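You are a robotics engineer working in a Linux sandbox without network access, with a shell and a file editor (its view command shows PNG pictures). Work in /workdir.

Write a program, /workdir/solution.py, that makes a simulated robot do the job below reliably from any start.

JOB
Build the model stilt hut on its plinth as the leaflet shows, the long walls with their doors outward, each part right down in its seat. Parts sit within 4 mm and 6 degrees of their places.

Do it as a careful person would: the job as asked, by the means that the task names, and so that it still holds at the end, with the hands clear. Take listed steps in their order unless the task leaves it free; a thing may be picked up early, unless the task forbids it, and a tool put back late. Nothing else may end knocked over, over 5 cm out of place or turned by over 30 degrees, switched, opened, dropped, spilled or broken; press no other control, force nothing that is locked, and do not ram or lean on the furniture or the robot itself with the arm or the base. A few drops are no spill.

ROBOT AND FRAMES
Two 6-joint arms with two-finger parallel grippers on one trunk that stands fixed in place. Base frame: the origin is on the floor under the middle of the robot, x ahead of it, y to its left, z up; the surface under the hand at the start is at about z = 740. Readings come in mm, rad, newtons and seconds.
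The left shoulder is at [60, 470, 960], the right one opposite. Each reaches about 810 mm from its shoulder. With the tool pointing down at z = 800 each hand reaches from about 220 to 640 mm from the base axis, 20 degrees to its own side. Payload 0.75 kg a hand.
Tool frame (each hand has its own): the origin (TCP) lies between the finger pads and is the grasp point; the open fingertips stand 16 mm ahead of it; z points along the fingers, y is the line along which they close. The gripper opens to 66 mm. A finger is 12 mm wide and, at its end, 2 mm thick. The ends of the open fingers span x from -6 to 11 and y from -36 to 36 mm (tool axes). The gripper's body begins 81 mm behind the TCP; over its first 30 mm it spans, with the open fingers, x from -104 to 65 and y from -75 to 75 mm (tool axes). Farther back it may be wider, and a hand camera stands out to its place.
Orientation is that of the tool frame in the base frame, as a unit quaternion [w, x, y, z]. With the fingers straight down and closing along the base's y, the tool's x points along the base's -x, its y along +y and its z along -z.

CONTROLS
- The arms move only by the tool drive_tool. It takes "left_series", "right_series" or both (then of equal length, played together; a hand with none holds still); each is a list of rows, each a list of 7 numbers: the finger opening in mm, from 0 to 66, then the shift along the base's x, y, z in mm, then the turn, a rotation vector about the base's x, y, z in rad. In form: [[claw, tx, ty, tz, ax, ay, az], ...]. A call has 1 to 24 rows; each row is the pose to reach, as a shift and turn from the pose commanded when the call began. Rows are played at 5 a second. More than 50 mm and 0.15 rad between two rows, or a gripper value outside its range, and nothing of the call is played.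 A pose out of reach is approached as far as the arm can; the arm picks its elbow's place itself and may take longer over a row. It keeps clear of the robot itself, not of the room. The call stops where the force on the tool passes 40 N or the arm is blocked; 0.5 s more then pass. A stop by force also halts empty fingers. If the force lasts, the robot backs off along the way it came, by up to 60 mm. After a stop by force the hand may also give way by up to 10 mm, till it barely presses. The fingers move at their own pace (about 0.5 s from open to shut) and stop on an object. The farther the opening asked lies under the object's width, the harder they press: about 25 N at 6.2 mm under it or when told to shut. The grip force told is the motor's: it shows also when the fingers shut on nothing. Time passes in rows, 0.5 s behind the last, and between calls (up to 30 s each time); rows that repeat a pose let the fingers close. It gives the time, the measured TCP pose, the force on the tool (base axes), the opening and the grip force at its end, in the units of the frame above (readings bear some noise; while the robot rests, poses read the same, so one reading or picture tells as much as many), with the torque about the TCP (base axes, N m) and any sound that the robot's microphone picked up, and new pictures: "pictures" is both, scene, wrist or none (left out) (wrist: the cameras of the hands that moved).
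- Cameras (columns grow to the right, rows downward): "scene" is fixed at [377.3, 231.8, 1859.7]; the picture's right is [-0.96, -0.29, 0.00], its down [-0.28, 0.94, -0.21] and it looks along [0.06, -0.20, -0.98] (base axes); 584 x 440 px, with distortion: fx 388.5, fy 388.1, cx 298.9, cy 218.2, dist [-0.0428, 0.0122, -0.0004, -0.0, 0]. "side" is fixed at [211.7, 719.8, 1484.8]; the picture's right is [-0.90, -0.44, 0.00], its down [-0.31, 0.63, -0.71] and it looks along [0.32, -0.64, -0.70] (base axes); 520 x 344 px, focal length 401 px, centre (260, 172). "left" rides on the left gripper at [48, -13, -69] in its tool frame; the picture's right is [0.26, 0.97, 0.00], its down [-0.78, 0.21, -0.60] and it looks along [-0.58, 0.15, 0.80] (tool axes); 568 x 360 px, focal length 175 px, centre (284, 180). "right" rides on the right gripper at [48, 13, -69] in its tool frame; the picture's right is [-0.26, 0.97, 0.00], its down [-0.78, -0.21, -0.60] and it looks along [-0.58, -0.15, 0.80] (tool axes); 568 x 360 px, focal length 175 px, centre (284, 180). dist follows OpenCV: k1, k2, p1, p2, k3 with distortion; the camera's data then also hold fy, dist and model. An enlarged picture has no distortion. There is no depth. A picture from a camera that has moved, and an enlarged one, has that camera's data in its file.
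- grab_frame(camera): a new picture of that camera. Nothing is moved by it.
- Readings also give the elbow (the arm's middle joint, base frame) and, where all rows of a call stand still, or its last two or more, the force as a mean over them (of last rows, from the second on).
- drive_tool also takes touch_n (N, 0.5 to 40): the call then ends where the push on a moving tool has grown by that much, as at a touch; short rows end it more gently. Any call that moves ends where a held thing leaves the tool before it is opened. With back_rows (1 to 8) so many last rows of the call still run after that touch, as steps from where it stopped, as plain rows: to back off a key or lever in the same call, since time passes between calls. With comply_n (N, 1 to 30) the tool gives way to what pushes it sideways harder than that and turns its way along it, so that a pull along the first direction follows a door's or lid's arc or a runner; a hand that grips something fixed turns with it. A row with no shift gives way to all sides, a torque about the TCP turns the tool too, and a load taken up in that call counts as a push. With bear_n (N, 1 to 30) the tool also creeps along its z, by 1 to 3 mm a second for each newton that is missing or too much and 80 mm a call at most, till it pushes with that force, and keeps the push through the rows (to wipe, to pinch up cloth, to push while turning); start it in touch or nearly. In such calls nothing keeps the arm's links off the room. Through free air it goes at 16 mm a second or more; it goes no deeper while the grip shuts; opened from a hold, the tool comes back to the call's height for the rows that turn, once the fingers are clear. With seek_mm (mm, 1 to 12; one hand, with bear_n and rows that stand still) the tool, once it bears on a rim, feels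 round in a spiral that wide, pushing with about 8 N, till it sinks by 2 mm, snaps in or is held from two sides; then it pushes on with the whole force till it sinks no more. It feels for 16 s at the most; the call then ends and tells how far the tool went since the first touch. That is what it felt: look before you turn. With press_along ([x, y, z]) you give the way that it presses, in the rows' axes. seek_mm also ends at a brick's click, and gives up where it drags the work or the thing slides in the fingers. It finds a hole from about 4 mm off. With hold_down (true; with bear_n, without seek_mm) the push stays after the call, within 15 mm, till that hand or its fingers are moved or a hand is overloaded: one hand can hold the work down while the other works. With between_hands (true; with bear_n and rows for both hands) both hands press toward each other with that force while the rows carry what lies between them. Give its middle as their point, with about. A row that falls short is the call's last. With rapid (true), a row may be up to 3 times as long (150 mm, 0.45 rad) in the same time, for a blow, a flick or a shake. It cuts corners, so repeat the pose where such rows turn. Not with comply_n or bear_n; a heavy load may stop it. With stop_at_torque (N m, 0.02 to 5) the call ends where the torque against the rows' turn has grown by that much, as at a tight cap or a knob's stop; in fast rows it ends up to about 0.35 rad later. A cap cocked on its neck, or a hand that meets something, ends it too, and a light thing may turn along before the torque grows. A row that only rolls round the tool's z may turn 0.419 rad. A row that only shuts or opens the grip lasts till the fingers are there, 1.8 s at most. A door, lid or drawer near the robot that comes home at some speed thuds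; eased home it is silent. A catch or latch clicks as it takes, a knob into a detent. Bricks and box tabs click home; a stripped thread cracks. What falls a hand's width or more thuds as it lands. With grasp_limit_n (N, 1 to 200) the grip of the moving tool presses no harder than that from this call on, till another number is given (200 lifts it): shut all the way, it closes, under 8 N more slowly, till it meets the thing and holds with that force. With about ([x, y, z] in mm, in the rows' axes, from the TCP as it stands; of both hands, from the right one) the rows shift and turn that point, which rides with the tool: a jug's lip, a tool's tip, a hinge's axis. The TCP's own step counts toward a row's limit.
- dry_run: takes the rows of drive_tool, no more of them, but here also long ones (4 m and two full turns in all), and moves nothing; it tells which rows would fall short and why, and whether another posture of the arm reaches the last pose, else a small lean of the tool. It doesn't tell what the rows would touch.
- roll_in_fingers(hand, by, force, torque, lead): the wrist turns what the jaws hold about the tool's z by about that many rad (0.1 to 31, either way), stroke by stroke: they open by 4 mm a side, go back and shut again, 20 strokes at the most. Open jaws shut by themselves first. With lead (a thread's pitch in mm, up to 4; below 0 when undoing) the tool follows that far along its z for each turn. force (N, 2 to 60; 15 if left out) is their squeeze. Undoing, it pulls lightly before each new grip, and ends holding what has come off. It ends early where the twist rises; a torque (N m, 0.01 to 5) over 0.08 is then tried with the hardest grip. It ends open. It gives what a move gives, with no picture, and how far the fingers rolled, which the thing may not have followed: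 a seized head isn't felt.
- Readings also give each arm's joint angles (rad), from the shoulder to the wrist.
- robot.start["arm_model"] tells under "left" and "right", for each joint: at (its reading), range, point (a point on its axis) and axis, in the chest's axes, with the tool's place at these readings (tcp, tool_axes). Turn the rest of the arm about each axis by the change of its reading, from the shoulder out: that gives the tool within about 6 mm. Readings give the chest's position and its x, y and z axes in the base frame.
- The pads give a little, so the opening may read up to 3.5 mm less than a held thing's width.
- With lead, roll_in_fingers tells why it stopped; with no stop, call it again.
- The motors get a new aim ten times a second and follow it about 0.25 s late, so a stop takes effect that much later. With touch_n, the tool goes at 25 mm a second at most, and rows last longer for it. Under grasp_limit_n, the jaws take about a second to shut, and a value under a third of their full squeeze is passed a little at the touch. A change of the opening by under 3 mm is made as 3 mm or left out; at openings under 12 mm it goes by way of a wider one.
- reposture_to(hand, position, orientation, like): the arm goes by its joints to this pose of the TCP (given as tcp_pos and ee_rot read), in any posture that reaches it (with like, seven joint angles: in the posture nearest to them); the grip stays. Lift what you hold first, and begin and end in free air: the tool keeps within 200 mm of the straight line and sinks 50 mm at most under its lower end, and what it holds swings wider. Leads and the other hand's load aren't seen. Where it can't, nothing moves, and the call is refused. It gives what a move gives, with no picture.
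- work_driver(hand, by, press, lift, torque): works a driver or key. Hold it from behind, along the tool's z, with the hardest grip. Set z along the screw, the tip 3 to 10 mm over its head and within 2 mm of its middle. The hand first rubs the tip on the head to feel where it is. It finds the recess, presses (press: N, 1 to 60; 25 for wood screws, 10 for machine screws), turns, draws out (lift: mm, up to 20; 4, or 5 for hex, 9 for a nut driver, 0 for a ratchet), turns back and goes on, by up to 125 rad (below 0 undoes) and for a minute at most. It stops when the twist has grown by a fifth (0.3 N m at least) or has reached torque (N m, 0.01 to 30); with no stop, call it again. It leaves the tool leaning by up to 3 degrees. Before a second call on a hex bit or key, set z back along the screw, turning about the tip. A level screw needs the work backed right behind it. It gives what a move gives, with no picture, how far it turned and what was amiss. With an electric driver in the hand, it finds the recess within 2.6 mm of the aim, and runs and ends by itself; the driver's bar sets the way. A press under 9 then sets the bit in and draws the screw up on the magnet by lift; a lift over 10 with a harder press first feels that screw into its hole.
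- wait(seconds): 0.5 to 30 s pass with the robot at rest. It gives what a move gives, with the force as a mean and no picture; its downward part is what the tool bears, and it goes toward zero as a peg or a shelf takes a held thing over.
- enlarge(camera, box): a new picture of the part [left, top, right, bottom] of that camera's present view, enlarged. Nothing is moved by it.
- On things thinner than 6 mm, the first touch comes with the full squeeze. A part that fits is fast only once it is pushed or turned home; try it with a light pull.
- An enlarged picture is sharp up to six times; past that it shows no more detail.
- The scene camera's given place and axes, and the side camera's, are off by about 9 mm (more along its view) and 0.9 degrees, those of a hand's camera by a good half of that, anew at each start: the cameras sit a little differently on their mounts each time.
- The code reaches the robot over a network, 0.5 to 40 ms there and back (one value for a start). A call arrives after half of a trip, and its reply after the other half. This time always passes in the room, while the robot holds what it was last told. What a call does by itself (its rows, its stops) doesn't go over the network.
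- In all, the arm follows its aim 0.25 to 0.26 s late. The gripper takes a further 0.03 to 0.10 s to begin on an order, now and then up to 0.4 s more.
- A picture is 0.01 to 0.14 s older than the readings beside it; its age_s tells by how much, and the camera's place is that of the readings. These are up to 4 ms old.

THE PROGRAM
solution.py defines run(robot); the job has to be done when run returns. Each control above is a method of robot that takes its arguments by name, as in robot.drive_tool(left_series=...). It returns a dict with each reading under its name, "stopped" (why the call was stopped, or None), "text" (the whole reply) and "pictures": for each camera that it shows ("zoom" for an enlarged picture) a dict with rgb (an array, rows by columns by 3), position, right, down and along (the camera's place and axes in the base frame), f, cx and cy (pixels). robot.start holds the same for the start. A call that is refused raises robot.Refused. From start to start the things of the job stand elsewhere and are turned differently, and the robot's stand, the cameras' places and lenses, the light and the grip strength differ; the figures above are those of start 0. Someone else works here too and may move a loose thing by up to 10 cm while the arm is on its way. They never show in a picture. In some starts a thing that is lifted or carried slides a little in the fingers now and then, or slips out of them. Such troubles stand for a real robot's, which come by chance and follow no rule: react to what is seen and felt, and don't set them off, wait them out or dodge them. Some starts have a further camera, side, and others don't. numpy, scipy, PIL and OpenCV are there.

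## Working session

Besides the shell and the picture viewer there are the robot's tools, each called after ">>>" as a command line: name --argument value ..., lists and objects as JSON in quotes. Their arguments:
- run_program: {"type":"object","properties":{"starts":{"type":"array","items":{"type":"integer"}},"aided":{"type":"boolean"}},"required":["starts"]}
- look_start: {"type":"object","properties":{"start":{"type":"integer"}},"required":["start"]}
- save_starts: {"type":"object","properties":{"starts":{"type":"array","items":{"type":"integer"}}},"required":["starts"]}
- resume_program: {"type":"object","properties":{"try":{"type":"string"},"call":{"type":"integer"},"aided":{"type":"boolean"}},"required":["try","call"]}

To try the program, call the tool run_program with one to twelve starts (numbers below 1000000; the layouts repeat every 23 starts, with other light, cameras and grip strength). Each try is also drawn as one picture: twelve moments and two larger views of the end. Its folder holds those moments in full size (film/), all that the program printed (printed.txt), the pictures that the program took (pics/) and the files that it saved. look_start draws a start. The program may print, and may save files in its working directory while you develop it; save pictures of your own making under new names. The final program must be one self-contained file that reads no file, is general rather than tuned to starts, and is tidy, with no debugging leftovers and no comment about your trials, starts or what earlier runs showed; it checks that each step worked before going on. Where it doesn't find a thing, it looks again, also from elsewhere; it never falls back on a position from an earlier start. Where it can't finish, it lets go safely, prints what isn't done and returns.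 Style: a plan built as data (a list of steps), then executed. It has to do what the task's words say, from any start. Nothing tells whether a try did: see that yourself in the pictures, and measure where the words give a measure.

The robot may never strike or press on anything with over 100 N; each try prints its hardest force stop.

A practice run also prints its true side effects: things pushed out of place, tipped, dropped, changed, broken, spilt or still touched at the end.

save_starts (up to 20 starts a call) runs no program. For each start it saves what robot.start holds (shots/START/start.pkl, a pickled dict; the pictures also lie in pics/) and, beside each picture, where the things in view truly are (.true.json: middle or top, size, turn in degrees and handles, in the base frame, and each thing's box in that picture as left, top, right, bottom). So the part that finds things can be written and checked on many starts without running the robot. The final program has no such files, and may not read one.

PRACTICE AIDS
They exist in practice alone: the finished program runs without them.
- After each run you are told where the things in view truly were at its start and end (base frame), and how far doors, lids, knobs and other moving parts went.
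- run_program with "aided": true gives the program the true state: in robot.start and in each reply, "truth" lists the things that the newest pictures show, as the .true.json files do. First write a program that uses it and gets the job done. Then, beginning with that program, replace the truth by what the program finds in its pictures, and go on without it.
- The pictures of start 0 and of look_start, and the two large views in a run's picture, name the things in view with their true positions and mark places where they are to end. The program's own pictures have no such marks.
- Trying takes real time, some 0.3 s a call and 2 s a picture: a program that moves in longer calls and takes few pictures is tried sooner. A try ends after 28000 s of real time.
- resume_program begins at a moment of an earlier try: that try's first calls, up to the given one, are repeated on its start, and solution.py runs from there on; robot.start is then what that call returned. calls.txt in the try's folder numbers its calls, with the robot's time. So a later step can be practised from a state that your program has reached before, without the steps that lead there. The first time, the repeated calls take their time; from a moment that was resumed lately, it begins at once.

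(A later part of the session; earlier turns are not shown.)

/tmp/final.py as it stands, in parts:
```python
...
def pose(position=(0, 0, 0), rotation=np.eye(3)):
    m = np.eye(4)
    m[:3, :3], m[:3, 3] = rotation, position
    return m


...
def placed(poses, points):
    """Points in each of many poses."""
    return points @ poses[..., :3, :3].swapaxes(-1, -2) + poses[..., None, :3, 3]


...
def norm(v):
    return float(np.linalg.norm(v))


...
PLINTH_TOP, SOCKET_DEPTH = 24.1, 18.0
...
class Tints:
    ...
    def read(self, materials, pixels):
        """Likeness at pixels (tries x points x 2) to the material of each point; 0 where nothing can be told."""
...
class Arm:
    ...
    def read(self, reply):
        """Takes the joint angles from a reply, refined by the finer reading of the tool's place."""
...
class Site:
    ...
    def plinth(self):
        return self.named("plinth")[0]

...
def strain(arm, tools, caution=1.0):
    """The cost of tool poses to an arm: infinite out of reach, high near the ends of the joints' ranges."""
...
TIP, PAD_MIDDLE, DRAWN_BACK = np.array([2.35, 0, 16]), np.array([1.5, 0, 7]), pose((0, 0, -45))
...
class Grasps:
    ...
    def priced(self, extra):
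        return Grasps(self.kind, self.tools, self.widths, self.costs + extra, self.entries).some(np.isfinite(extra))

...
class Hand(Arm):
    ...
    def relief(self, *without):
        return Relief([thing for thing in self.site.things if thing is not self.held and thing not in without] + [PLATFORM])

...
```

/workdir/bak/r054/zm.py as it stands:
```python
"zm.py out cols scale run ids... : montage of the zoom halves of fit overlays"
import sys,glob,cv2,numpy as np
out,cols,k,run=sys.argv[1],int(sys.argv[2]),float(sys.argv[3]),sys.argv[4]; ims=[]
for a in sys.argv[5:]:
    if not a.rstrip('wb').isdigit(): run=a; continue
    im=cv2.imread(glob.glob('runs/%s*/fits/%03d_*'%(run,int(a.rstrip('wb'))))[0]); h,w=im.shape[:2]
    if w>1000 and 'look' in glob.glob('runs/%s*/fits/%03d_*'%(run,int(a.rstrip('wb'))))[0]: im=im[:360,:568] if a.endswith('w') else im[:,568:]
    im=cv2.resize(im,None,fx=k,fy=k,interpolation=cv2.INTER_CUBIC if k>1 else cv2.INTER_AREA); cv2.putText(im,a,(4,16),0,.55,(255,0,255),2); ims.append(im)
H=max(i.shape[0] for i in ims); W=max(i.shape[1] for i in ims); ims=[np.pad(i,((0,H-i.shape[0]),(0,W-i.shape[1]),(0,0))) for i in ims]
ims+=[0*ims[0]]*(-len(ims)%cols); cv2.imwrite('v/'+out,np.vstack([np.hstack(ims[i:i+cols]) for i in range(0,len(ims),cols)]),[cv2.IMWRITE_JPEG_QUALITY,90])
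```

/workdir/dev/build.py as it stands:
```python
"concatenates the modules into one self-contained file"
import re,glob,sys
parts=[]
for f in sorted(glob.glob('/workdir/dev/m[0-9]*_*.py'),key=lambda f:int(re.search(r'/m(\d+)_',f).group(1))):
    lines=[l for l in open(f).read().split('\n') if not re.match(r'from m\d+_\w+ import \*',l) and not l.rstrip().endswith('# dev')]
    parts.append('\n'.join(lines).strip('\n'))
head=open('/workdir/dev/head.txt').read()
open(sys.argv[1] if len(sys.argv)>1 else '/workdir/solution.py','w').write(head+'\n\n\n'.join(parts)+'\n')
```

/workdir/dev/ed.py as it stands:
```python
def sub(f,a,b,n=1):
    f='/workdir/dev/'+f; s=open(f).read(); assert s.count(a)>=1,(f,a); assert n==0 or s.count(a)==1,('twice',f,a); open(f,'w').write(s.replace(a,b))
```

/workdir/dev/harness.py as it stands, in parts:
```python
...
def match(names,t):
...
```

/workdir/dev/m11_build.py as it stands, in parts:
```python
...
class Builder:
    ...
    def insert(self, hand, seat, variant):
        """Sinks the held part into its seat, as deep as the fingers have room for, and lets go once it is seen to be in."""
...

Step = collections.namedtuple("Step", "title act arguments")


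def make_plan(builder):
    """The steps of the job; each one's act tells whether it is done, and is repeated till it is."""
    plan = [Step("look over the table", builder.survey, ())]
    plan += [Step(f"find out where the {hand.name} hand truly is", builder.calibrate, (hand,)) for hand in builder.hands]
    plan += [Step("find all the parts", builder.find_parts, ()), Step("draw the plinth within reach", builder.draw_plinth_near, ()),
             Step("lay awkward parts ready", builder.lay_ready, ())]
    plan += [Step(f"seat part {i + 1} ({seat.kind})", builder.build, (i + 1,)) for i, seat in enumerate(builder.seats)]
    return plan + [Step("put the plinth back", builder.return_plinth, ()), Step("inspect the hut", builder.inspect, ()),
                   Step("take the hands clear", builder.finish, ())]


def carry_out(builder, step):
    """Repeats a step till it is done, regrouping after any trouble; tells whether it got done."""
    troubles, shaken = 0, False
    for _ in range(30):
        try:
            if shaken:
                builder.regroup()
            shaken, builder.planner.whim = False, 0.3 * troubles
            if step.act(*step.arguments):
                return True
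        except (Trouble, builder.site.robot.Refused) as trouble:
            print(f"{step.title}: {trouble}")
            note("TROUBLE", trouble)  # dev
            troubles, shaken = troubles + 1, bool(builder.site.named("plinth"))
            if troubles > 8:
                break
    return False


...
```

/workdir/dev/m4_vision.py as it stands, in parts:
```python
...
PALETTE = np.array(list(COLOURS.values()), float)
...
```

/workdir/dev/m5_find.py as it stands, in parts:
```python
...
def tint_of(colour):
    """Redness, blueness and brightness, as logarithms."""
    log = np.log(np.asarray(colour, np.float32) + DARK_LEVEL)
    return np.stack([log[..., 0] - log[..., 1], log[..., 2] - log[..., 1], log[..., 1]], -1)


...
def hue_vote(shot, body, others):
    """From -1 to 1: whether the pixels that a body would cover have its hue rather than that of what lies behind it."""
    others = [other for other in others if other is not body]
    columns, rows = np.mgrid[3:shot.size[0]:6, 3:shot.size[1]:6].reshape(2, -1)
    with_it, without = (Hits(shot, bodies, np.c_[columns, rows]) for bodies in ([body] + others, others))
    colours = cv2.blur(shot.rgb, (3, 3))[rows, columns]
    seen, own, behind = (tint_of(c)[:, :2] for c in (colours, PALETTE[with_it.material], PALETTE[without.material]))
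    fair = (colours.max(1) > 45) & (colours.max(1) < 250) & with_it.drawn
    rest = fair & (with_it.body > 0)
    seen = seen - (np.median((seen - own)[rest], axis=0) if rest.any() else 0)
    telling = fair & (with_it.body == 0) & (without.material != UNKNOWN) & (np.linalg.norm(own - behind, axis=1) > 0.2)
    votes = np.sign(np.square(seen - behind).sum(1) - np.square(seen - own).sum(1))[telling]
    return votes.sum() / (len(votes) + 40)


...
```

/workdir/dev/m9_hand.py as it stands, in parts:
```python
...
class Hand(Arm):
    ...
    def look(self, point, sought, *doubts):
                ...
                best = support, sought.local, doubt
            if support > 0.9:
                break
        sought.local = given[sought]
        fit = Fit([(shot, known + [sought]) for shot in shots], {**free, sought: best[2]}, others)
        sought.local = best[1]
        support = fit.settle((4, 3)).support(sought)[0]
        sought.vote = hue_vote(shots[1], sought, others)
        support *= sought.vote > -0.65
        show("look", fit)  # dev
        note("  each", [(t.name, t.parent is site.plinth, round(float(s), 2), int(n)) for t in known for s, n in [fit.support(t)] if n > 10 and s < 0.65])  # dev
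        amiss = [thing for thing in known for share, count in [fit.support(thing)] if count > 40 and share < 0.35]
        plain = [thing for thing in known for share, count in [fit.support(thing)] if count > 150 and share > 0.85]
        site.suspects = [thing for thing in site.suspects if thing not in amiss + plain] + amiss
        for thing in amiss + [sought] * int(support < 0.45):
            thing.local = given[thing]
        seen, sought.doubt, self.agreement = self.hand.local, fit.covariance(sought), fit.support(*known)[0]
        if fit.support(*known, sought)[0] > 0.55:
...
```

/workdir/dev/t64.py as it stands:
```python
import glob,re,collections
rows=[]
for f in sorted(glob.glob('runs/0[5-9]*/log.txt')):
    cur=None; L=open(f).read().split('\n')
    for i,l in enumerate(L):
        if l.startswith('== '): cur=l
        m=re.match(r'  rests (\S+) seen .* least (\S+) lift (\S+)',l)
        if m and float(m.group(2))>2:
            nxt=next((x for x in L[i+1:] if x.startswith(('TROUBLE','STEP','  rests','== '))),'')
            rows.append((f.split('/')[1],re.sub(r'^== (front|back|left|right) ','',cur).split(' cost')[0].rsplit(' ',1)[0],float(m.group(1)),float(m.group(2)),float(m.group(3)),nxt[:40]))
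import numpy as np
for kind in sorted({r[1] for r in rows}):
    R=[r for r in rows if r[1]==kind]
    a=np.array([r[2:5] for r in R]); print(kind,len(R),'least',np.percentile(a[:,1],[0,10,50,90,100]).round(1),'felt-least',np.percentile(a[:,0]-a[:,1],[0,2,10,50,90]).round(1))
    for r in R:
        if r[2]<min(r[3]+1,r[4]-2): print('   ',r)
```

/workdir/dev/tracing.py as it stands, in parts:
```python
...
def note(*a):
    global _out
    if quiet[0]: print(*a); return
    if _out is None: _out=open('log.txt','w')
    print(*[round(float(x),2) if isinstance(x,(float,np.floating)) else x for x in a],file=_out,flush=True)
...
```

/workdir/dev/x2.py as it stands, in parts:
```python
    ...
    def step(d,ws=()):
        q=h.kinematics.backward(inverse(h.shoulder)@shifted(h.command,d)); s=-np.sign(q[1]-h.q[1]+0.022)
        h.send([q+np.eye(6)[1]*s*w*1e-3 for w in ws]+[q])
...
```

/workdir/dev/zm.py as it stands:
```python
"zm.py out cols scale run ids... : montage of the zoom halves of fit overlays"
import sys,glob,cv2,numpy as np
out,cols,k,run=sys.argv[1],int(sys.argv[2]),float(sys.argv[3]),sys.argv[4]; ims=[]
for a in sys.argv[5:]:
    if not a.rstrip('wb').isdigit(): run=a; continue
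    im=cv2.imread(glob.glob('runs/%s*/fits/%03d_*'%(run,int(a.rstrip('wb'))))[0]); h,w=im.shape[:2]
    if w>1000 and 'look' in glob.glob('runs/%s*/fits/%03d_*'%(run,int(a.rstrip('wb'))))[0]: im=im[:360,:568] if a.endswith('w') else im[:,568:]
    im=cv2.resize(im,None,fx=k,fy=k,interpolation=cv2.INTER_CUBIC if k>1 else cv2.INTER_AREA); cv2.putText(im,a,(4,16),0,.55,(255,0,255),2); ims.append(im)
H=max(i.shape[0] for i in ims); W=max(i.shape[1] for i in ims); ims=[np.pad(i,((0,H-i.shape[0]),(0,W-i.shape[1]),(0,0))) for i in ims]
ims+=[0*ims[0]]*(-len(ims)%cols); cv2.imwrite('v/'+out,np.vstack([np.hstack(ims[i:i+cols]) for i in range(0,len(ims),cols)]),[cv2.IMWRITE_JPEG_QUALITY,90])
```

```bash
cd /workdir; cat > dev/t65.py <<'E'
import glob,re,collections
import numpy as np
V=collections.defaultdict(list)
for f in sorted(glob.glob('runs/0[4-9]*/log.txt')):
    cur=None; L=open(f).read().split('\n'); n=None
    for i,l in enumerate(L):
        if l.startswith('== '): cur=l
        m=re.match(r'  #(\d+) look',l)
        if m: n=m.group(1)
        m=re.match(r'  look (\w+) \[\s*(\S+)\s+(\S+)\s*\] vote (\S+)',l)
        if m:
            k,s,c,v=m.group(1),float(m.group(2)),float(m.group(3)),float(m.group(4))
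            if s>0.75: V[k].append(v)
            if v<-0.5 and s>0.45 and 'start252' not in f: print(f.split('/')[1],n,k,s,c,v,cur[:40])
for k,v in V.items(): print(k,len(v),np.percentile(v,[0,0.5,2,10,50]).round(2))
E
python3 dev/t65.py; python3 dev/zm.py a.jpg 4 0.5 081_start252 17 17w 24 28
```

```text
044_start46 150 railing 0.82 265.28 -0.52 == examine railing [ 703.19 -407.95  740
044_start46 197 railing 0.82 265.08 -0.53 == examine railing [ 703.23 -407.75  740
048_start1010 56 beam 0.72 353.68 -0.51 == right beam left cost 3.22 tilt 46.0 a
051_start109 56 beam 0.47 327.6 -0.55 == examine beam [ 364.55 -110.34  789.8 
051_start92 294 end 0.87 75.36 -0.8 == suspect left end wall
051_start92 295 end 0.65 105.2 -0.79 == suspect left end wall
061_start159 69 beam 0.66 362.8 -0.53 == right beam left cost 3.41 tilt 51.0 a
065_start171 29 plinth 0.92 534.52 -0.57 == HAUL right cost 7.02 tilt 12.0 [-24.6
066_start164 6 railing 0.88 272.32 -0.85 == right railing right cost 1.55 tilt 12
066_start164 7 railing 0.65 278.8 -0.84 == right railing right cost 1.55 tilt 12
066_start164 8 railing 0.66 300.28 -0.85 == right railing right cost 1.55 tilt 12
067_start177 5 railing 0.52 211.44 -0.88 == left railing right cost 3.78 tilt 40.
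069_start179 5 railing 0.62 209.48 -0.81 == right railing right cost 3.02 tilt 32
069_start179 6 railing 0.47 354.08 -0.93 == right railing right cost 3.02 tilt 32
075_start197 147 railing 0.47 389.2 -0.89 == suspect right railing
075_start197 150 railing 0.66 258.32 -0.69 == suspect right railing
075_start197 199 end 0.52 85.96 -0.76 == suspect right end wall
075_start197 200 end 0.52 89.96 -0.77 == suspect right end wall
075_start197 227 end 0.6 68.48 -0.79 == suspect left end wall
075_start197 228 end 0.57 70.96 -0.81 == suspect left end wall
075_start197 304 end 0.84 192.2 -0.6 == RELAY end left cost 11.68 tilt 122.0 
075_start206 66 deck 0.78 308.88 -0.53 == front deck board left cost 6.02 tilt 
080_start218 111 deck 0.58 250.68 -0.59 == examine deck [506.3  -61.76 826.5 ]
railing 1526 [-0.85 -0.26 -0.05  0.    0.86]
end 1325 [-0.8  -0.31 -0.26 -0.15  0.69]
stairs 815 [0.   0.05 0.07 0.35 0.88]
stilt 2195 [-0.22 -0.05 -0.02  0.    0.15]
beam 1383 [-0.38 -0.19 -0.03  0.12  0.66]
deck 1393 [-0.53 -0.21 -0.07  0.2   0.94]
wall 1174 [-0.17 -0.08  0.    0.24  0.8 ]
plinth 120 [-0.84 -0.84 -0.81 -0.31  0.96]
boat 567 [-0.45 -0.19  0.13  0.28  0.5 ]
roof 1242 [-0.02  0.72  0.81  0.9   0.96]
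flag 674 [-0.36 -0.09 -0.04  0.    0.43]
```

View /workdir/v/a.jpg

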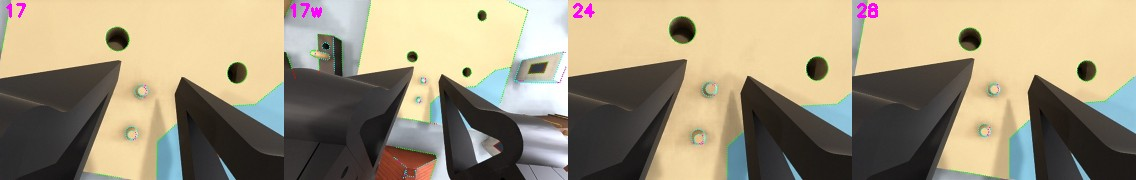

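```bash
cd /workdir; cat dev/replay.py dev/tracing.py; sed -n 1,80p dev/harness.py; nproc; free -g | head -2
```

```text
"re-sends the recorded calls of a run and prints how the seated things truly move"
import json, numpy as np
def run(robot):
    cfg=json.load(open('/workdir/dev/cfg.json')); last={}; first=None
    for l in open('/workdir/runs/%s/calls.jsonl'%cfg['run']):
        n,k,a,r,st=json.loads(l)
        if not cfg['from']<n<=cfg['to'] or k!='drive_tool': continue
        rep=robot.drive_tool(**a); name=next(x for x in a if x.endswith('_series'))[:-7]
        t=robot.grab_frame(camera='scene')['truth']; t=t['things'] if isinstance(t,dict) else t
        if first is None: first=1; json.dump(t,open('truth0.json','w'))
        out=[]; cnt={}
        for th in t:
            i=cnt[th['name']]=cnt.get(th['name'],0)+1; key=th['name'].split()[-1][:4]+th['name'][0]+str(i)
            v=np.r_[th['centre'],th['tilt']].astype(float)
            if key in last and abs(v-last[key]).max()>cfg.get('eps',0.6): out.append('%s %s'%(key,np.round(v-last[key],1).tolist())); last[key]=v
            last.setdefault(key,v)
        print(n,np.round(rep[name+'_tcp_pos'],1).tolist(),np.round(np.array(rep[name+'_tcp_pos'])-r[name+'_tcp_pos'],1).tolist(),rep[name+'_grip_width'],'THUD'*('thud' in rep['text']),'; '.join(out))
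import numpy as np, cv2, os, time
np.set_printoptions(suppress=True,precision=2,linewidth=200)
_out=None; count=[0]; T0=time.time(); quiet=[False]
def note(*a):
    global _out
    if quiet[0]: print(*a); return
    if _out is None: _out=open('log.txt','w')
    print(*[round(float(x),2) if isinstance(x,(float,np.floating)) else x for x in a],file=_out,flush=True)
def draw(o,k):
    im=cv2.resize(o.shot.rgb,None,fx=k,fy=k,interpolation=cv2.INTER_CUBIC).copy()
    for p,f,s in zip(o.pixel,getattr(o,'found',np.ones(len(o.body))),o.signed):
        c=((0,255,0) if s else (0,255,255)) if f>.5 else ((255,0,0) if s else (255,0,255)); q=(p+.5)*k-.5
        cv2.circle(im,(int(round(q[0]*8)),int(round(q[1]*8))),6,c,-1,shift=3)
    return im
def show(name,fit):
    os.makedirs('fits',exist_ok=True); count[0]+=1
    ims=[draw(o,1) for o in fit.outlines]
    if not ims: return
    h=max(i.shape[0] for i in ims); im=np.hstack([np.pad(i,((0,h-i.shape[0]),(0,0),(0,0))) for i in ims])
    cv2.imwrite('fits/%03d_%s.jpg'%(count[0],name),im[...,::-1],[cv2.IMWRITE_JPEG_QUALITY,92]); note('  #%d %s t%d'%(count[0],name,time.time()-T0))
"dev runner with checkpoints"
import pickle, glob, os, traceback, time, json
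import m3_kit, tracing
class P(pickle.Pickler):
    def persistent_id(s,o):
        if o is s.robot: return 'robot'
        for k,v in m3_kit.SHAPES.items():
            if o is v: return 'shape:'+k
class U(pickle.Unpickler):
    def persistent_load(s,i): return s.robot if i=='robot' else m3_kit.SHAPES[i[6:]]
def save(robot,obj,name):
    with open(name,'wb') as f: p=P(f); p.robot=robot; p.dump(obj)
def load(robot,name):
    with open(name,'rb') as f: u=U(f); u.robot=robot; return u.load()
class Counting:
    "wraps the robot, counts calls"
    def __init__(s,robot,n=0): s._r=robot; s.n=n; s.start=robot.start; s.Refused=robot.Refused; s.truth=robot.start.get('truth')
    def __getattr__(s,k):
        f=getattr(s._r,k)
        def g(**a):
            if time.time()-tracing.T0>s.__dict__.get('cap',9000): raise RuntimeError('dev time cap')
            s.n+=1; r=spoil(s,k,f,a) or f(**a); record(s,k,a,r); s.truth=r.get('truth',s.truth)
            if r.get('stopped') or 'sound' in r.get('text','') or 'heard' in r.get('text',''): tracing.note('! call',s.n,k,repr(r.get('stopped')),'|',' / '.join(l for l in r['text'].split('\n') if not l.startswith(('left_','right_','chest','t:')))[:300])
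            return r
        return g

def record(s,k,a,r):
    keep={n:(v.tolist() if hasattr(v,'tolist') else v) for n,v in r.items() if n.startswith(('left_','right_')) or n in('t','stopped')}
    b=getattr(s,'builder',None) if 'builder' in s.__dict__ else None
    st={h.name:dict(command=h.command.tolist(),slack=h.slack.state.tolist(),held=h.held and h.held.name) for h in b.hands} if b else None
    with open('calls.jsonl','a') as f: f.write(json.dumps([s.n,k,a,keep,st])+'\n')

def spoil(s,k,f,a):
    "practice only: lets go of a carried part in mid-travel, as a slip does"
    c=s.__dict__.get('chaos')
    if not c or k!='drive_tool': return None
    key=next(x for x in a if x.endswith('_series')); h=next(h for h in s.builder.hands if key.startswith(h.name)); rows=a[key]
    if not h.held or sys._getframe(5).f_code.co_name!='travel' or len(rows)<9 or np.linalg.norm(rows[-1][1:3])<70: return None
    rnd=np.random.default_rng(int(h.reply['t']*10)+s.n+c.get('seed',0))
    if rnd.random()>c.get(h.held.name,c['p']): return None
    i=int(rnd.integers(3,min(13,len(rows)-4))); rows=[list(r) for r in rows[:i+4]]
    for r in rows[i:]: r[0]=min(66,h.width+14)
    f(**{key:rows}); s.n+=1
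    r=f(**{key:[[0,0,0,0,0,0,0]]*3}); r['stopped']='CHAOS '+h.held.name
    return r
import sys, numpy as np
import m2_solid; m2_solid.Body.tumbled=False; m2_solid.Body.vote=0.0


def match(names,t):
    import re
    best=(1e9,)
    for n in names:
        times={int(l.split()[0]):float(l.split()[1]) for l in open('/workdir/runs/%s/calls.txt'%n) if l.split() and l.split()[0].isdigit()}
        for m in re.finditer(r'STEP (\d+) \S+ call (\d+)',open('/workdir/runs/%s/log.txt'%n).read()):
            if int(m[2]) in times: best=min(best,(abs(times[int(m[2])]-t),n,int(m[1])))
    return best[1:]
2
               total        used        free      shared  buff/cache   available
Mem:               3           0           2           0           1           3
```

```bash
cd /workdir; cat > /tmp/e.py <<'E'
import sys; sys.path.insert(0,'dev')
from ed import sub
sub('m5_find.py','''    rest = fair & (with_it.body > 0)
    seen = seen - (np.median((seen - own)[rest], axis=0) if rest.any() else 0)
''','''    rest = fair & (with_it.body > 0) & (PALETTE[with_it.material].max(1) > 60)
    old = fair & (with_it.body > 0); raw = seen - (np.median((seen - own)[old], axis=0) if old.any() else 0)  # dev
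    seen = seen - (np.median((seen - own)[rest], axis=0) * rest.sum() / (rest.sum() + 60) if rest.any() else 0)
''')
sub('m5_find.py','''    return votes.sum() / (len(votes) + 40)
''','''    body.votes = [round(float(np.sign(np.square(s - behind).sum(1) - np.square(s - own).sum(1))[telling].sum() / (len(votes) + 40)), 2) for s in (raw, tint_of(colours)[:, :2])], int(rest.sum())  # dev
    return votes.sum() / (len(votes) + 40)
''')
sub('m9_hand.py','''        support *= sought.vote > -0.65
''','''        note("  votes", sought.name, support, sought.vote, sought.votes)  # dev
        support *= sought.vote > -0.65 or support > 0.9
''')
E
python3 /tmp/e.py; echo '{"runs":["081_start252"],"steps":4,"cap":900}' > dev/cfg.json; grep -n "deck" runs/081_start230/log.txt | cut -c1-200 | head -40; grep -n "TROUBLE" -B14 runs/081_start251/log.txt | grep -v "hover\|lower" | cut -c1-200 | tail -16
```

```text
6:deck [(1.88, 509, 253, 748, 0, 'r'), (1.87, 509, 253, 748, 0, 'r'), (1.78, 584, 403, 748, 0, 'r'), (1.76, 584, 403, 748, 0, 'r')]
553:STEP 12 art_7_(deck) call 450
554:== back deck board left cost 6.23 tilt 51.0 at [-26.16   0.    16.98]   t 494.0
558:  look deck [  0.97 375.44] vote 0.98 all [0. 0.] bias [ 0.26  0.34  0.18  0.02  0.1  -0.01] sd [0.94 0.95 0.05 0.05 0.05 0.31]
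567:  look deck [  0.95 388.72] vote 0.98 all [ 0.98 14.32] bias [0.26 0.51 0.19 0.01 0.06 0.02] sd [0.88 0.92 0.05 0.05 0.05 0.3 ]
582:  look deck [  0.87 357.56] vote 0.43 all [ 0.95 24.72] bias [-0.12  0.08 -0.1  -0.02  0.    0.  ] sd [0.05 0.13 0.08 0.08 0.06 0.1 ]
584:TROUBLE there is no room to set the deck down as it is held
590:  look deck [  0.88 395.48] vote 0.98 all [  0.78 115.04] bias [ 0.62  0.15  0.25 -0.05  0.02  0.1 ] sd [0.05 0.11 0.08 0.08 0.06 0.08]
604:== examine deck [613.44 340.27 740.  ]
608:  look deck [  0.94 504.6 ] vote 0.96 all [ 0.85 62.44] bias [ 0.1   0.19 -0.08  0.01  0.06 -0.02] sd [0.94 0.91 0.05 0.05 0.05 0.29]
615:== back deck board left cost 4.94 tilt 51.0 at [-26.16   0.    16.98]   t 570.2
619:  look deck [  0.92 359.52] vote 0.98 all [  0.87 223.64] bias [ 0.7  -0.09 -0.11 -0.03  0.06  0.1 ] sd [0.87 0.86 0.05 0.05 0.05 0.29]
627:  look deck [  0.91 389.2 ] vote 0.98 all [  0.82 215.12] bias [ 0.5  -0.09 -0.1   0.05  0.09  0.05] sd [0.87 0.86 0.05 0.05 0.05 0.29]
641:  look deck [  0.87 397.04] vote 0.7 all [  0.96 124.72] bias [-0.34  0.06 -0.11  0.03 -0.07 -0.07] sd [0.05 0.17 0.1  0.07 0.07 0.13]
648:  look deck [  0.88 411.6 ] vote 0.62 all [  0.99 126.24] bias [ 0.02  0.09  0.25  0.02 -0.14 -0.  ] sd [0.05 0.12 0.07 0.05 0.05 0.09]
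666:  look deck [  0.83 406.08] vote 0.47 all [  0.93 231.48] bias [ 0.1  -0.51 -0.17 -0.09 -0.15  0.31] sd [0.06 0.14 0.11 0.06 0.08 0.11]
674:  look deck [  0.81 285.6 ] vote -0.4 all [  0.88 315.68] bias [ 0.1  -0.31  0.03  0.02 -0.23  0.12] sd [0.43 0.32 0.29 0.26 0.17 0.26]
676:STEP 13 art_8_(deck) call 559
677:== front deck board left cost 4.1 tilt 23.0 at [ 4.97  0.   16.96]   t 606.1
681:  look deck [  0.98 407.96] vote 0.97 all [  0.95 277.56] bias [ 0.53  0.85  0.14 -0.14 -0.07 -0.1 ] sd [0.74 0.68 0.05 0.05 0.05 0.23]
689:  look deck [  0.98 423.48] vote 0.97 all [  0.87 210.48] bias [ 0.84  0.66  0.13 -0.32  0.01 -0.37] sd [0.74 0.68 0.05 0.05 0.05 0.23]
700:  look deck [  0.92 334.28] vote 0.94 all [  0.95 328.84] bias [ 0.29  0.53 -0.34 -0.03  0.13  0.25] sd [0.16 0.05 0.16 0.48 0.23 0.09]
709:  look deck [  0.9  236.12] vote 0.95 all [  0.9 248.4] bias [ 0.71  0.11 -0.23 -0.17  0.28 -0.01] sd [0.12 0.05 0.14 0.42 0.2  0.08]
719:  look deck [  0.94 244.08] vote 0.95 all [  0.89 278.64] bias [ 0.64 -0.34 -0.11 -0.39  0.28 -0.11] sd [0.14 0.07 0.19 0.4  0.26 0.12]
725:  look deck [  0.93 194.68] vote 0.94 all [  0.9  441.48] bias [ 0.3   0.03 -0.41 -0.21  0.36  0.  ] sd [0.35 0.25 0.42 0.81 0.37 0.17]
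440-  alone 0.4 [ 1.94 -3.    1.8  -2.02 -6.62 -0.54]
441-  #53 look t587
442-  each []
443-  look beam [  0.46 385.36] vote -0.12 all [  0.8  531.16] bias [ 0.4   0.04  0.09  0.18  0.08 -0.15] sd [0.72 0.86 0.4  0.32 0.55 0.26]
444:TROUBLE the beam isn't where it was
--
1367-  gripped 29.0 30.0 [-0.68  0.37  0.58 -0.   -0.01 -0.  ]
1368-  view [0. 0. 0.] 18
1369-  alone 0.33 [ 0.33  3.45 -1.45  3.01 -0.05  0.5 ]
1370-  alone 0.34 [-0.19  2.99  0.48 12.86  1.02  1.29]
1371-  alone 0.43 [  0.39 -17.25 -16.21  -3.42   0.11   0.71]
1372-  #145 look t1514
1373-  each []
1374-  look stairs [  0.43 295.44] vote 0.62 all [0. 0.] bias [0. 0. 0. 0. 0. 0.] sd [0.22 0.44 0.8  0.32 0.3  0.29]
1375-  in hand [0. 0. 0. 0. 0. 0.]
1376:TROUBLE the stairs doesn't sit in the fingers as it should
```

>>> resume_program --try "081_start252" --call 60

```text
start 252: the program ran to its end; ended at 454 s after 325 calls; force stops 0; side effects: none; picture: runs/082_start252/film.png
truly, at the start (base frame, mm): hut plinth middle [581.0, -11.0, 755.0], turned -105.0 degrees; dark stilt middle [393.0, 280.0, 782.0], turned -92.0 degrees; dark stilt middle [391.0, 234.0, 782.0], turned -92.0 degrees; dark stilt middle [390.0, 188.0, 782.0], turned -92.0 degrees; dark stilt middle [388.0, 143.0, 782.0], turned -92.0 degrees; dark beam middle [551.0, 153.0, 754.0], turned -95.0 degrees; deck board middle [583.0, 291.0, 747.0], turned 180.0 degrees; long wall middle [385.0, -215.0, 768.0], turned -76.0 degrees; white end wall middle [561.0, -172.0, 764.0], turned -108.0 degrees; roof half middle [395.0, 54.0, 762.0], turned 161.0 degrees; white railing middle [408.0, -346.0, 756.0], turned 111.0 degrees; dark beam middle [531.0, 210.0, 754.0], turned -81.0 degrees; deck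 board middle [569.0, 415.0, 747.0], turned 29.0 degrees; long wall middle [462.0, -222.0, 768.0], turned -93.0 degrees; white end wall middle [423.0, -114.0, 764.0], turned 28.0 degrees; roof half middle [670.0, -325.0, 762.0], turned 89.0 degrees
truly, at the end (base frame, mm): hut plinth middle [543.0, 6.0, 755.0], turned -102.0 degrees; dark stilt middle [393.0, 281.0, 782.0], turned -92.0 degrees; dark stilt middle [391.0, 235.0, 782.0], turned -92.0 degrees; dark stilt middle [603.0, -45.0, 785.0], turned -102.0 degrees; dark stilt middle [621.0, 37.0, 785.0], turned -145.0 degrees; dark beam middle [551.0, 153.0, 754.0], turned -95.0 degrees; deck board middle [489.0, 390.0, 747.0], turned -75.0 degrees; long wall middle [385.0, -215.0, 768.0], turned -76.0 degrees; white end wall middle [561.0, -172.0, 764.0], turned -108.0 degrees; roof half middle [395.0, 54.0, 762.0], turned 161.0 degrees; white railing middle [408.0, -346.0, 756.0], turned 111.0 degrees; dark beam middle [531.0, 210.0, 754.0], turned -81.0 degrees; deck board middle [518.0, -321.0, 747.0], turned -88.0 degrees; long wall middle [462.0, -222.0, 768.0], turned -93.0 degrees; white end wall middle [423.0, -114.0, 764.0], turned 28.0 degrees; roof half middle [670.0, -325.0, 762.0], turned 89.0 degrees
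```

```bash
cd /workdir; grep "votes" runs/082_start252/log.txt | head -30; sed -n 1355,1400p runs/081_start251/log.txt | grep -v "hover\|lower" | cut -c1-200;  python3 dev/zm.py a.jpg 3 0.7 081_start251 144 145 145w 146 53 53w; python3 dev/t64.py | head -12
```

```text
  votes plinth 0.97 0.95 ([-0.66, 0.95], 48)
  votes plinth 0.97 0.98 ([-0.81, 0.98], 0)
  votes deck 0.98 0.97 ([0.97, 0.97], 2610)
  votes deck 0.97 0.98 ([0.98, 0.98], 1967)
  votes deck 0.78 0.45 ([0.46, 0.4], 625)
  votes deck 0.76 0.55 ([0.55, 0.53], 722)
  votes deck 0.72 0.56 ([0.55, 0.53], 1866)
  votes deck 0.95 0.95 ([0.95, 0.96], 2653)
  votes deck 0.97 0.95 ([0.95, 0.96], 2421)
  votes deck 0.97 0.97 ([0.97, 0.98], 2050)
  votes deck 0.97 0.98 ([0.98, 0.98], 2086)
  votes deck 0.98 0.96 ([0.96, 0.97], 2610)
  votes deck 0.98 0.98 ([0.98, 0.98], 2767)
  votes deck 0.98 0.98 ([0.98, 0.98], 2426)
  votes deck 0.99 0.98 ([0.98, 0.98], 1667)
  votes deck 0.99 0.98 ([0.98, 0.98], 1650)
  votes deck 0.98 0.97 ([0.97, 0.97], 2671)
  votes railing 0.95 0.0 ([0.0, 0.0], 3658)
  votes railing 0.94 0.0 ([0.0, 0.0], 3437)
  votes railing 0.88 0.0 ([0.0, 0.0], 2475)
  votes railing 0.91 0.0 ([0.0, 0.0], 2559)
  votes railing 0.94 0.0 ([0.0, 0.0], 2638)
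  votes stilt 0.95 0.76 ([0.76, 0.76], 4266)
  votes stilt 0.93 0.79 ([0.79, 0.79], 4862)
  votes stilt 0.99 0.71 ([0.71, 0.71], 3576)
  votes stilt 0.99 0.6 ([0.6, 0.6], 1966)
  votes stilt 0.98 0.55 ([0.55, 0.55], 2153)
  votes stilt 0.97 0.68 ([0.68, 0.65], 4107)
  votes stilt 0.97 0.66 ([0.66, 0.65], 2865)
  votes stilt 0.92 0.0 ([0.0, 0.0], 4303)
  alone 0.94 [-0.12  0.15 -0.01  0.02  0.   -0.25]
  #144 look t1498
  each []
  look stairs [  0.93 258.12] vote 0.89 all [  0.8  422.88] bias [-0.05  0.01  0.29  0.02  0.51 -0.03] sd [0.68 0.73 0.05 0.05 0.05 0.33]
  gripped 29.0 30.0 [-0.68  0.37  0.58 -0.   -0.01 -0.  ]
  view [0. 0. 0.] 18
  alone 0.33 [ 0.33  3.45 -1.45  3.01 -0.05  0.5 ]
  alone 0.34 [-0.19  2.99  0.48 12.86  1.02  1.29]
  alone 0.43 [  0.39 -17.25 -16.21  -3.42   0.11   0.71]
  #145 look t1514
  each []
  look stairs [  0.43 295.44] vote 0.62 all [0. 0.] bias [0. 0. 0. 0. 0. 0.] sd [0.22 0.44 0.8  0.32 0.3  0.29]
  in hand [0. 0. 0. 0. 0. 0.]
TROUBLE the stairs doesn't sit in the fingers as it should
  alone 0.28 [ 0.23  0.14 -1.23  1.18  0.01  0.48]
  alone 0.23 [-0.18  4.46 -1.62 14.16  0.52  0.17]
  alone 0.22 [ -0.95  10.02 -17.96  16.6    0.99   0.21]
  #146 look t1518
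  each []
  look stairs [  0.28 299.28] vote 0.11 all [0. 0.] bias [0. 0. 0. 0. 0. 0.] sd [0.2  0.3  0.52 0.29 0.27 0.26]
  in hand [0. 0. 0. 0. 0. 0.]
  plinth 1.58 [ 0.48  0.49 -0.   -0.   -0.   -0.02]
  gone stairs [501.42 483.25 740.  ] 0.29
stairs [(1.67, 493, 502, 770, 90, 'r'), (1.56, 496, 507, 760, 111, 'T'), (1.37, 491, 499, 778, 7, 'T')]
  #147 review t1546
== stairs left cost 1.73 tilt 46.0 at [ 0.    1.46 18.62]  FROM 90 TO 0 t 1157.1
== flagpole 4 least [ 8.6  9.  10.4 11.4 11.6] felt-least [0.1 0.2 0.7 2.7 3.3]
deck board 70 least [2.  5.7 8.  8.7 9. ] felt-least [-2.1  0.   1.6  4.1  5.6]
    ('075_start185', 'deck board', 8.38, 7.98, 11.2, '  rests 12.08 seen [[-0.4, 0.2, 11.6], [')
    ('075_start190', 'deck board', 9.14, 8.2, 11.2, '  rests 13.14 seen [[0.4, -1.0, 12.8], [')
    ('080_start218', 'deck board', 6.4, 8.52, 11.2, '  rests 11.04 seen [[-1.0, -0.9, 11.2], ')
    ('080_start225', 'deck board', 8.73, 8.96, 11.2, '  rests 11.59 seen [[0.9, -0.6, 11.5], [')
end wall 59 least [ 6.9  9.1 15.6 22.6 25.4] felt-least [-0.9 -0.7  1.8  4.8 12.3]
    ('065_start166', 'end wall', 15.89, 15.72, 20.0, '  rests 18.76 seen [[-0.3, 1.9, 18.8], [')
    ('065_start170', 'end wall', 14.39, 15.3, 20.0, '  rests 19.32 seen [[-1.4, 1.6, 19.4], [')
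    ('075_start206', 'end wall', 22.62, 23.53, 27.03, '  rests 22.64 seen [[0.1, 0.7, 21.9], [-')
    ('075_start206', 'end wall', 22.64, 22.14, 25.64, '  rests 25.46 seen [[-0.1, 0.9, 25.8], [')
    ('080_start224', 'end wall', 25.95, 25.43, 28.93, '  rests 29.28 seen [[-0.6, -1.0, 29.5], ')
```

View /workdir/v/a.jpg

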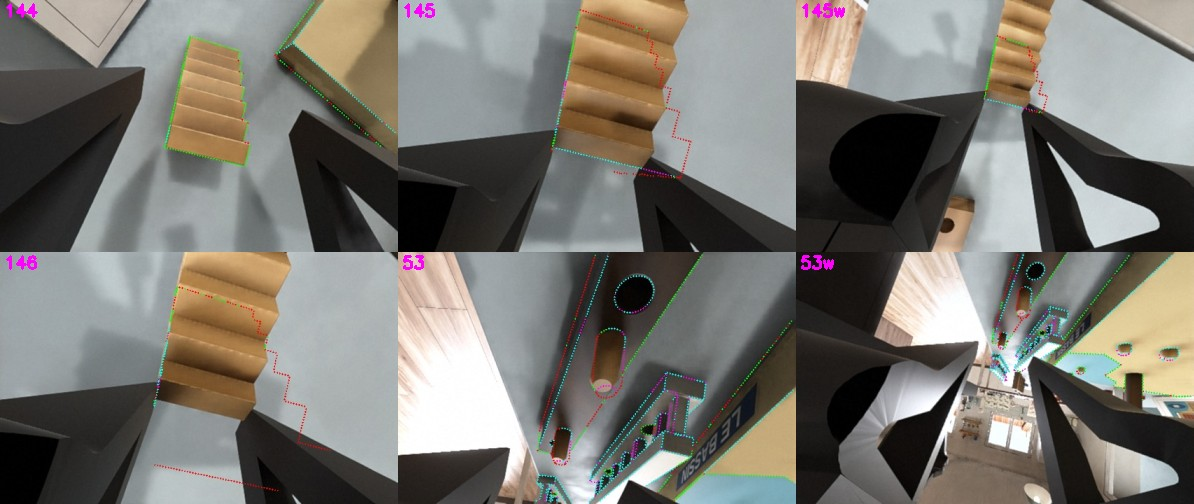

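```bash
cd /workdir; sed -n 200,362p dev/m10_choose.py
```

```text
                if finals:
                    best = cheapest([best, self.relays(part, relief, finals, askew, best.cost)])
            if best.cost < AWKWARD:
                break
        return best

    def aside(self, part, avoid=()):
        """The best carry that takes a part off where it is."""
        finals = {hand: upright_grasps(part.name).varied() for hand in self.hands}
        avoid = [*avoid, Body(part.name, part.shape, part.world)]
        return self.relays(part, self.hands[0].relief(part), finals, True, avoid=avoid)

    def awkward_seats(self, seats):
        """Plays the building through on the map: the seats that would be hard to fill, with the parts and things there by then."""
        site, things, found = self.site, self.site.things, []
        site.things = list(things)
        for seat in seats:
            parts = [part for part in site.named(seat.kind) if part in things]
            carry = self.toward(seat, parts)
            if parts and carry.cost > AWKWARD:
                found.append((seat, parts, list(site.things), carry.cost))
            site.things = [thing for thing in site.things if thing is not (carry.part or next(iter(parts), None))]
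            site.things.append(Body(seat.kind, SHAPES[seat.kind], seat.place, site.plinth))
        site.things = things
        return found

    def ready(self, seat, part, things):
        """The best carry that lays a part ready for a time when these things stand there, and the best one by way of the plinth."""
        relief, later = self.hands[0].relief(part), Relief([thing for thing in things if thing is not part] + [PLATFORM])
        takes = {hand: grasps.varied() for hand, grasps in self.takes(part, STANDING, relief, True).items()}
        finals = self.finals(seat, later)
        onward = {hand: upright_grasps(part.name).varied() for hand in finals if hand not in takes}
        return (self.relay(part, self.free_places(part, STANDING), relief, takes, later, finals),
                self.relay(part, self.free_places(part, STANDING, on_plinth=True), relief, takes, relief, onward))

    def refuge(self, hand):
        """The best free place for what a hand holds; it is put down on an edge only if it can't be laid flat."""
        part, relief, options = hand.held, hand.relief(), []
        for tilt in np.array([0, 12, -12, 25, -25, 45, -45]) * DEG:
            for rest in RESTS[part.name]:
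                tilted = rest @ pose(0 * UP, rot(tilt * part.local[1, :3]))
                places = self.free_places(part, raised(tilted, TABLE_Z - apply(tilted, part.shape.corners)[:, 2].min()))[:400]
                costs = rate_tools(hand, relief, places @ inverse(part.local), np.full(len(places), hand.width + 9), 45, 10.0)[0]
                costs += 3 * (rest is not STANDING) + self.brink(part, places) + np.linalg.norm(places[:, :2, 3] - part.middle[:2], axis=1) / 200
                options += [(costs.min(), places[costs.argmin()])] if np.isfinite(costs).any() else []
            if options:
                return min(options, key=lambda option: option[0])[1]
        raise Trouble(f"there is no place to put the {part.name} down")

    def pointings(self, point, backs, opening, rise):
        """Hands and tool poses, the best first, that have the fingertips at a point, or so far back from it."""
        tools = np.concatenate([pointing_at(point) @ pose((0, 0, -back)) for back in backs])
        relief, away = self.hands[0].relief(), np.repeat(backs, len(POINTINGS)) / 60
        costs = [rate_tools(hand, relief, tools, np.full(len(tools), opening), rise)[0] + away for hand in self.hands]
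        costs = np.ravel(costs) + (0.5 + self.whim) * self.random.random(2 * len(tools))
        return [(self.hands[i // len(tools)], tools[i % len(tools)]) for i in np.argsort(costs)[:min(16, np.isfinite(costs).sum())]]

    def strokes(self, part, reliefs, start, shift, extra):
        """For each hand, its best stroke of the fingertips along a line; reliefs are those with and without the part that is pushed."""
        tools, openings = pointing_at(start), np.full(len(POINTINGS), 10.0)
        for hand in self.hands:
            costs = rate_tools(hand, reliefs[0], tools, openings, 45)[0]
            for share in (0.5, 1.0) if np.isfinite(costs).any() else ():
                costs += rate_tools(hand, reliefs[1], pose(share * shift) @ tools, openings, 45)[0]
            yield Carry(costs.min() + extra, hand, part, inverse(part.world) @ tools[costs.argmin()], None, 10.0, shift)

    def righting(self, part):
        """The best stroke of the fingertips that pushes the top of a leaning part till it all but stands."""
        reliefs, way = (self.hands[0].relief(), self.hands[0].relief(part)), -unit(part.world[:3, 2] * (1, 1, 0))
        shift = (part.shape.high[2] * math.sin(lean_of(part.world) - 5 * DEG) + 7) * way
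        hinge = part.shape.high * unit(np.cross(way @ part.world[:3, :3], UP))
        tops = apply(part.world, np.outer((-0.93, -0.8, 0, 0.8, 0.93), hinge) + (part.shape.high[2] - 10) * UP)
        return cheapest(stroke for top in tops for stroke in self.strokes(part, reliefs, top - 20 * way, shift, 0.0))

    def stroke(self, part):
        """The best stroke of the fingertips that pushes a part along to where it is easier to take."""
        with_it, without, strokes = self.hands[0].relief(), self.hands[0].relief(part), []
        points, centre = apply(part.world, part.shape.start), apply(part.world, part.shape.centre)

        def plight(shift):
            crowded = np.mean([(without.heights(points + shift, margin) > TABLE_Z).mean() for margin in (0, 12, 28)])
            return 10 * crowded + norm((centre + shift - HANDOVER.middle)[:2]) / 50 + 2 * self.brink(part, shifted(part.world, shift)[None])[0]

        for heading, length in itertools.product(range(0, 360, 20), (35, 70)):
            along, aside, _ = ((points - centre) @ rot_z(heading * DEG)).T
            way, met = rot_z(heading * DEG)[:, 0], abs(aside) < 10
            start, shift = centre + (along[met].min(initial=0) - 14) * way, (length + 14) * way
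            start[2] = without.heights(np.linspace(start, start + shift, 30), 7).max() + 5
            blocked = without.lift(points + np.linspace(8 * way, length * way, 8)[:, None], 0, 0).max() > 3
            if blocked or start[2] > points[met, 2].max(initial=0) - 4 or plight(length * way) > plight(0 * way):
                continue
            strokes += self.strokes(part, (with_it, without), start, shift, plight(length * way) + self.whim * self.random.random())
        return cheapest(strokes)

    # ---- the plinth's place

    def detours(self, kind):
        """What each hand pays for having parts of a kind passed to it."""
        parts = [part for part in self.site.named(kind) if part.parent is not self.site.plinth]
        takers = {hand for part in parts for hand in self.takes(part, STANDING, self.hands[0].relief(part), False)}
        return {hand: (hand not in takers) * (RELAY_COST - 1 + SHAPES[kind].radius / 40) for hand in self.hands}

    def reach_cost(self, place, detours):
        """How awkward some seats are to fill with the plinth at a place, the worst ones counting most."""
        costs = [min((np.maximum(strain(hand, place @ tools), strain(hand, raised(place @ tools, seat.depth + 12))) + costs).min() + detour
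                     for hand, detour in detours[seat.label].items()) for seat, tools, costs in seating_tools() if seat.label in detours]
        return float(np.linalg.norm(np.minimum(costs, 20), 3))

    def handles(self):
        """For each hand, the grasps by which it can drag the plinth at its pegs."""
        plinth, grasps = self.site.plinth, upright_grasps("plinth")
        grasps, relief = grasps.priced((placed(grasps.tools, PAD_MIDDLE[None])[:, 0, 2] - PLINTH_TOP) / 15), self.hands[0].relief(plinth)
        return {hand: grasps.priced(rate_tools(hand, relief, plinth.world @ grasps.tools, grasps.widths + 9, 30)[0]) for hand in self.hands}

    def haul_by(self, handles, point, shift):
        """The best of the handles at a point of the plinth for dragging it by a shift."""
        plinth, hauls = self.site.plinth, []
        for hand, grasps in handles.items():
            there = np.linalg.norm((placed(grasps.tools, PAD_MIDDLE[None])[:, 0] - point)[:, :2], axis=1) < 12
            tools = pose(shift) @ plinth.world @ grasps.tools
            grasps = grasps.priced(np.where(there, np.maximum(strain(hand, tools), strain(hand, raised(tools, 30))), np.inf))
            if len(grasps):
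                hauls.append(carry_by(grasps.costs.min(), hand, plinth, grasps, grasps.costs.argmin(), (point, shift)))
        return cheapest(hauls)

    def swept(self, point, shift):
        """Where the plinth passes, with some room round it, as a point of it is dragged by a shift."""
        return [Body("room", SWEPT, dragged(self.site.plinth.world, point, share * shift)) for share in (0.5, 1.0)]

    def nearer(self, origin, seats):
        """The haul that best brings some seats within easy reach, if one is worth making and can be made good again."""
        plinth, site, by_kind = self.site.plinth, self.site, {kind: self.detours(kind) for kind in {seat.kind for seat in seats}}
        detours = {seat.label: by_kind[seat.kind] for seat in seats}
        best, handles = NO_CARRY._replace(cost=self.reach_cost(plinth.world, detours) - 0.6), self.handles()
        self.was = best.cost  # dev
        for length, peg, heading in itertools.product((21, 42, 64, 85, 105), BOAT_PEGS + STAIR_PEGS, range(120, 241, 10)):
            point, shift = np.r_[peg, PLINTH_TOP], rot_z(heading * DEG) @ (length, 0, 0)
            place, room = dragged(plinth.world, point, shift), self.swept(point, shift)[-1]
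            cost = 4.0 * (not in_place(origin, place, 0.9)) + abs(gap_between(origin, place)[5])
            cost += 0.6 * sum(common_area(room, thing) > 0 for thing in site.named(*KIT))
            if (cost + 4 < best.cost and not any(common_area(room, thing) for thing in site.named("rack", "leaflet"))
                    and apply(inverse(site.table.world), room.corners)[:, 0].min() > SHAPES["table"].low[0] - 10):
                haul = self.haul_by(handles, point, shift)
                cost += 0.15 * haul.cost + self.reach_cost(place, detours)
                if cost < best.cost and abs(gap_between(origin, place)[5]) < 20 * DEG:
                    best = haul._replace(cost=cost)
        return best if best.hand else NO_CARRY

    def homeward(self, origin):
        """The push on a side of the plinth that best takes it back toward where it stood."""
        plinth, pushes = self.site.plinth, []
        relief, back = self.hands[0].relief(plinth), gap_between(plinth.world, origin)[:3]
        for hand, outward in itertools.product(self.hands, np.array(SIDES + ENDS, float)):
            way, tools = plinth.world[:3, :3] @ -outward, pushing_tools(outward)
            length = back @ way - 20
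            for thing in self.site.named("rack", "leaflet"):
                while length > 5 and common_area(thing, Body("room", SWEPT, shifted(plinth.world, length * way))):
                    length -= 4
            costs = rate_tools(hand, relief, plinth.world @ tools, np.full(len(tools), WIDEST), 45)[0]
            costs += strain(hand, pose(length * way) @ plinth.world @ tools) + norm(back - length * way) / 2
            if length > 5:
                pushes.append(Carry(costs.min(), hand, plinth, tools[costs.argmin()], None, None, length * way))
        return cheapest(pushes)
```

```bash
cd /workdir; cat > /tmp/e.py <<'E'
import sys; sys.path.insert(0,'dev')
from ed import sub
sub('m10_choose.py','''        grasps, relief = grasps.priced((placed(grasps.tools, PAD_MIDDLE[None])[:, 0, 2] - PLINTH_TOP) / 15), self.hands[0].relief(plinth)
''','''        heights, relief = placed(grasps.tools, PAD_MIDDLE[None])[:, 0, 2] - PLINTH_TOP, self.hands[0].relief(plinth)
        grasps = grasps.priced(heights / 15 + 2 * self.whim * self.random.random(len(grasps)))
''')
sub('m10_choose.py','''            costs += strain(hand, pose(length * way) @ plinth.world @ tools) + norm(back - length * way) / 2
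''','''            costs += strain(hand, pose(length * way) @ plinth.world @ tools) + norm(back - length * way) / 2
            costs += 2 * self.whim * self.random.random(len(tools))
''')
sub('m11_build.py','''Step = collections.namedtuple("Step", "title act arguments")
''','''Step = collections.namedtuple("Step", "title act arguments optional", defaults=[(), False])
''')
sub('m11_build.py','''    plan = [Step("look over the table", builder.survey, ())]
''','''    plan = [Step("look over the table", builder.survey)]
''')
sub('m11_build.py','''    plan += [Step("find all the parts", builder.find_parts, ()), Step("draw the plinth within reach", builder.draw_plinth_near, ()),
             Step("lay awkward parts ready", builder.lay_ready, ())]
''','''    plan += [Step("find all the parts", builder.find_parts),
             Step("draw the plinth within reach", builder.draw_plinth_near, optional=True),
             Step("lay awkward parts ready", builder.lay_ready, optional=True)]
''')
sub('m11_build.py','''    return plan + [Step("put the plinth back", builder.return_plinth, ()), Step("inspect the hut", builder.inspect, ()),
                   Step("take the hands clear", builder.finish, ())]
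''','''    return plan + [Step("put the plinth back", builder.return_plinth), Step("inspect the hut", builder.inspect),
                   Step("take the hands clear", builder.finish)]
''')
sub('m11_build.py','''    """Repeats a step till it is done, regrouping after any trouble; tells whether it got done."""
''','''    """Repeats a step till it is done, regrouping after any trouble; tells whether the job can go on."""
''')
sub('m11_build.py','''            if step.act(*step.arguments):
''','''            if (step.optional and troubles > 4) or step.act(*step.arguments):
''')
E
python3 /tmp/e.py; echo '{"cap":6000}' > dev/cfg.json; python3 dev/build.py /tmp/final.py && python3 -c "
import sys; sys.path.insert(0,'/tmp'); import final"; mkdir -p bak/r083; cp dev/m*.py bak/r083/
```

```text
(no output)
```

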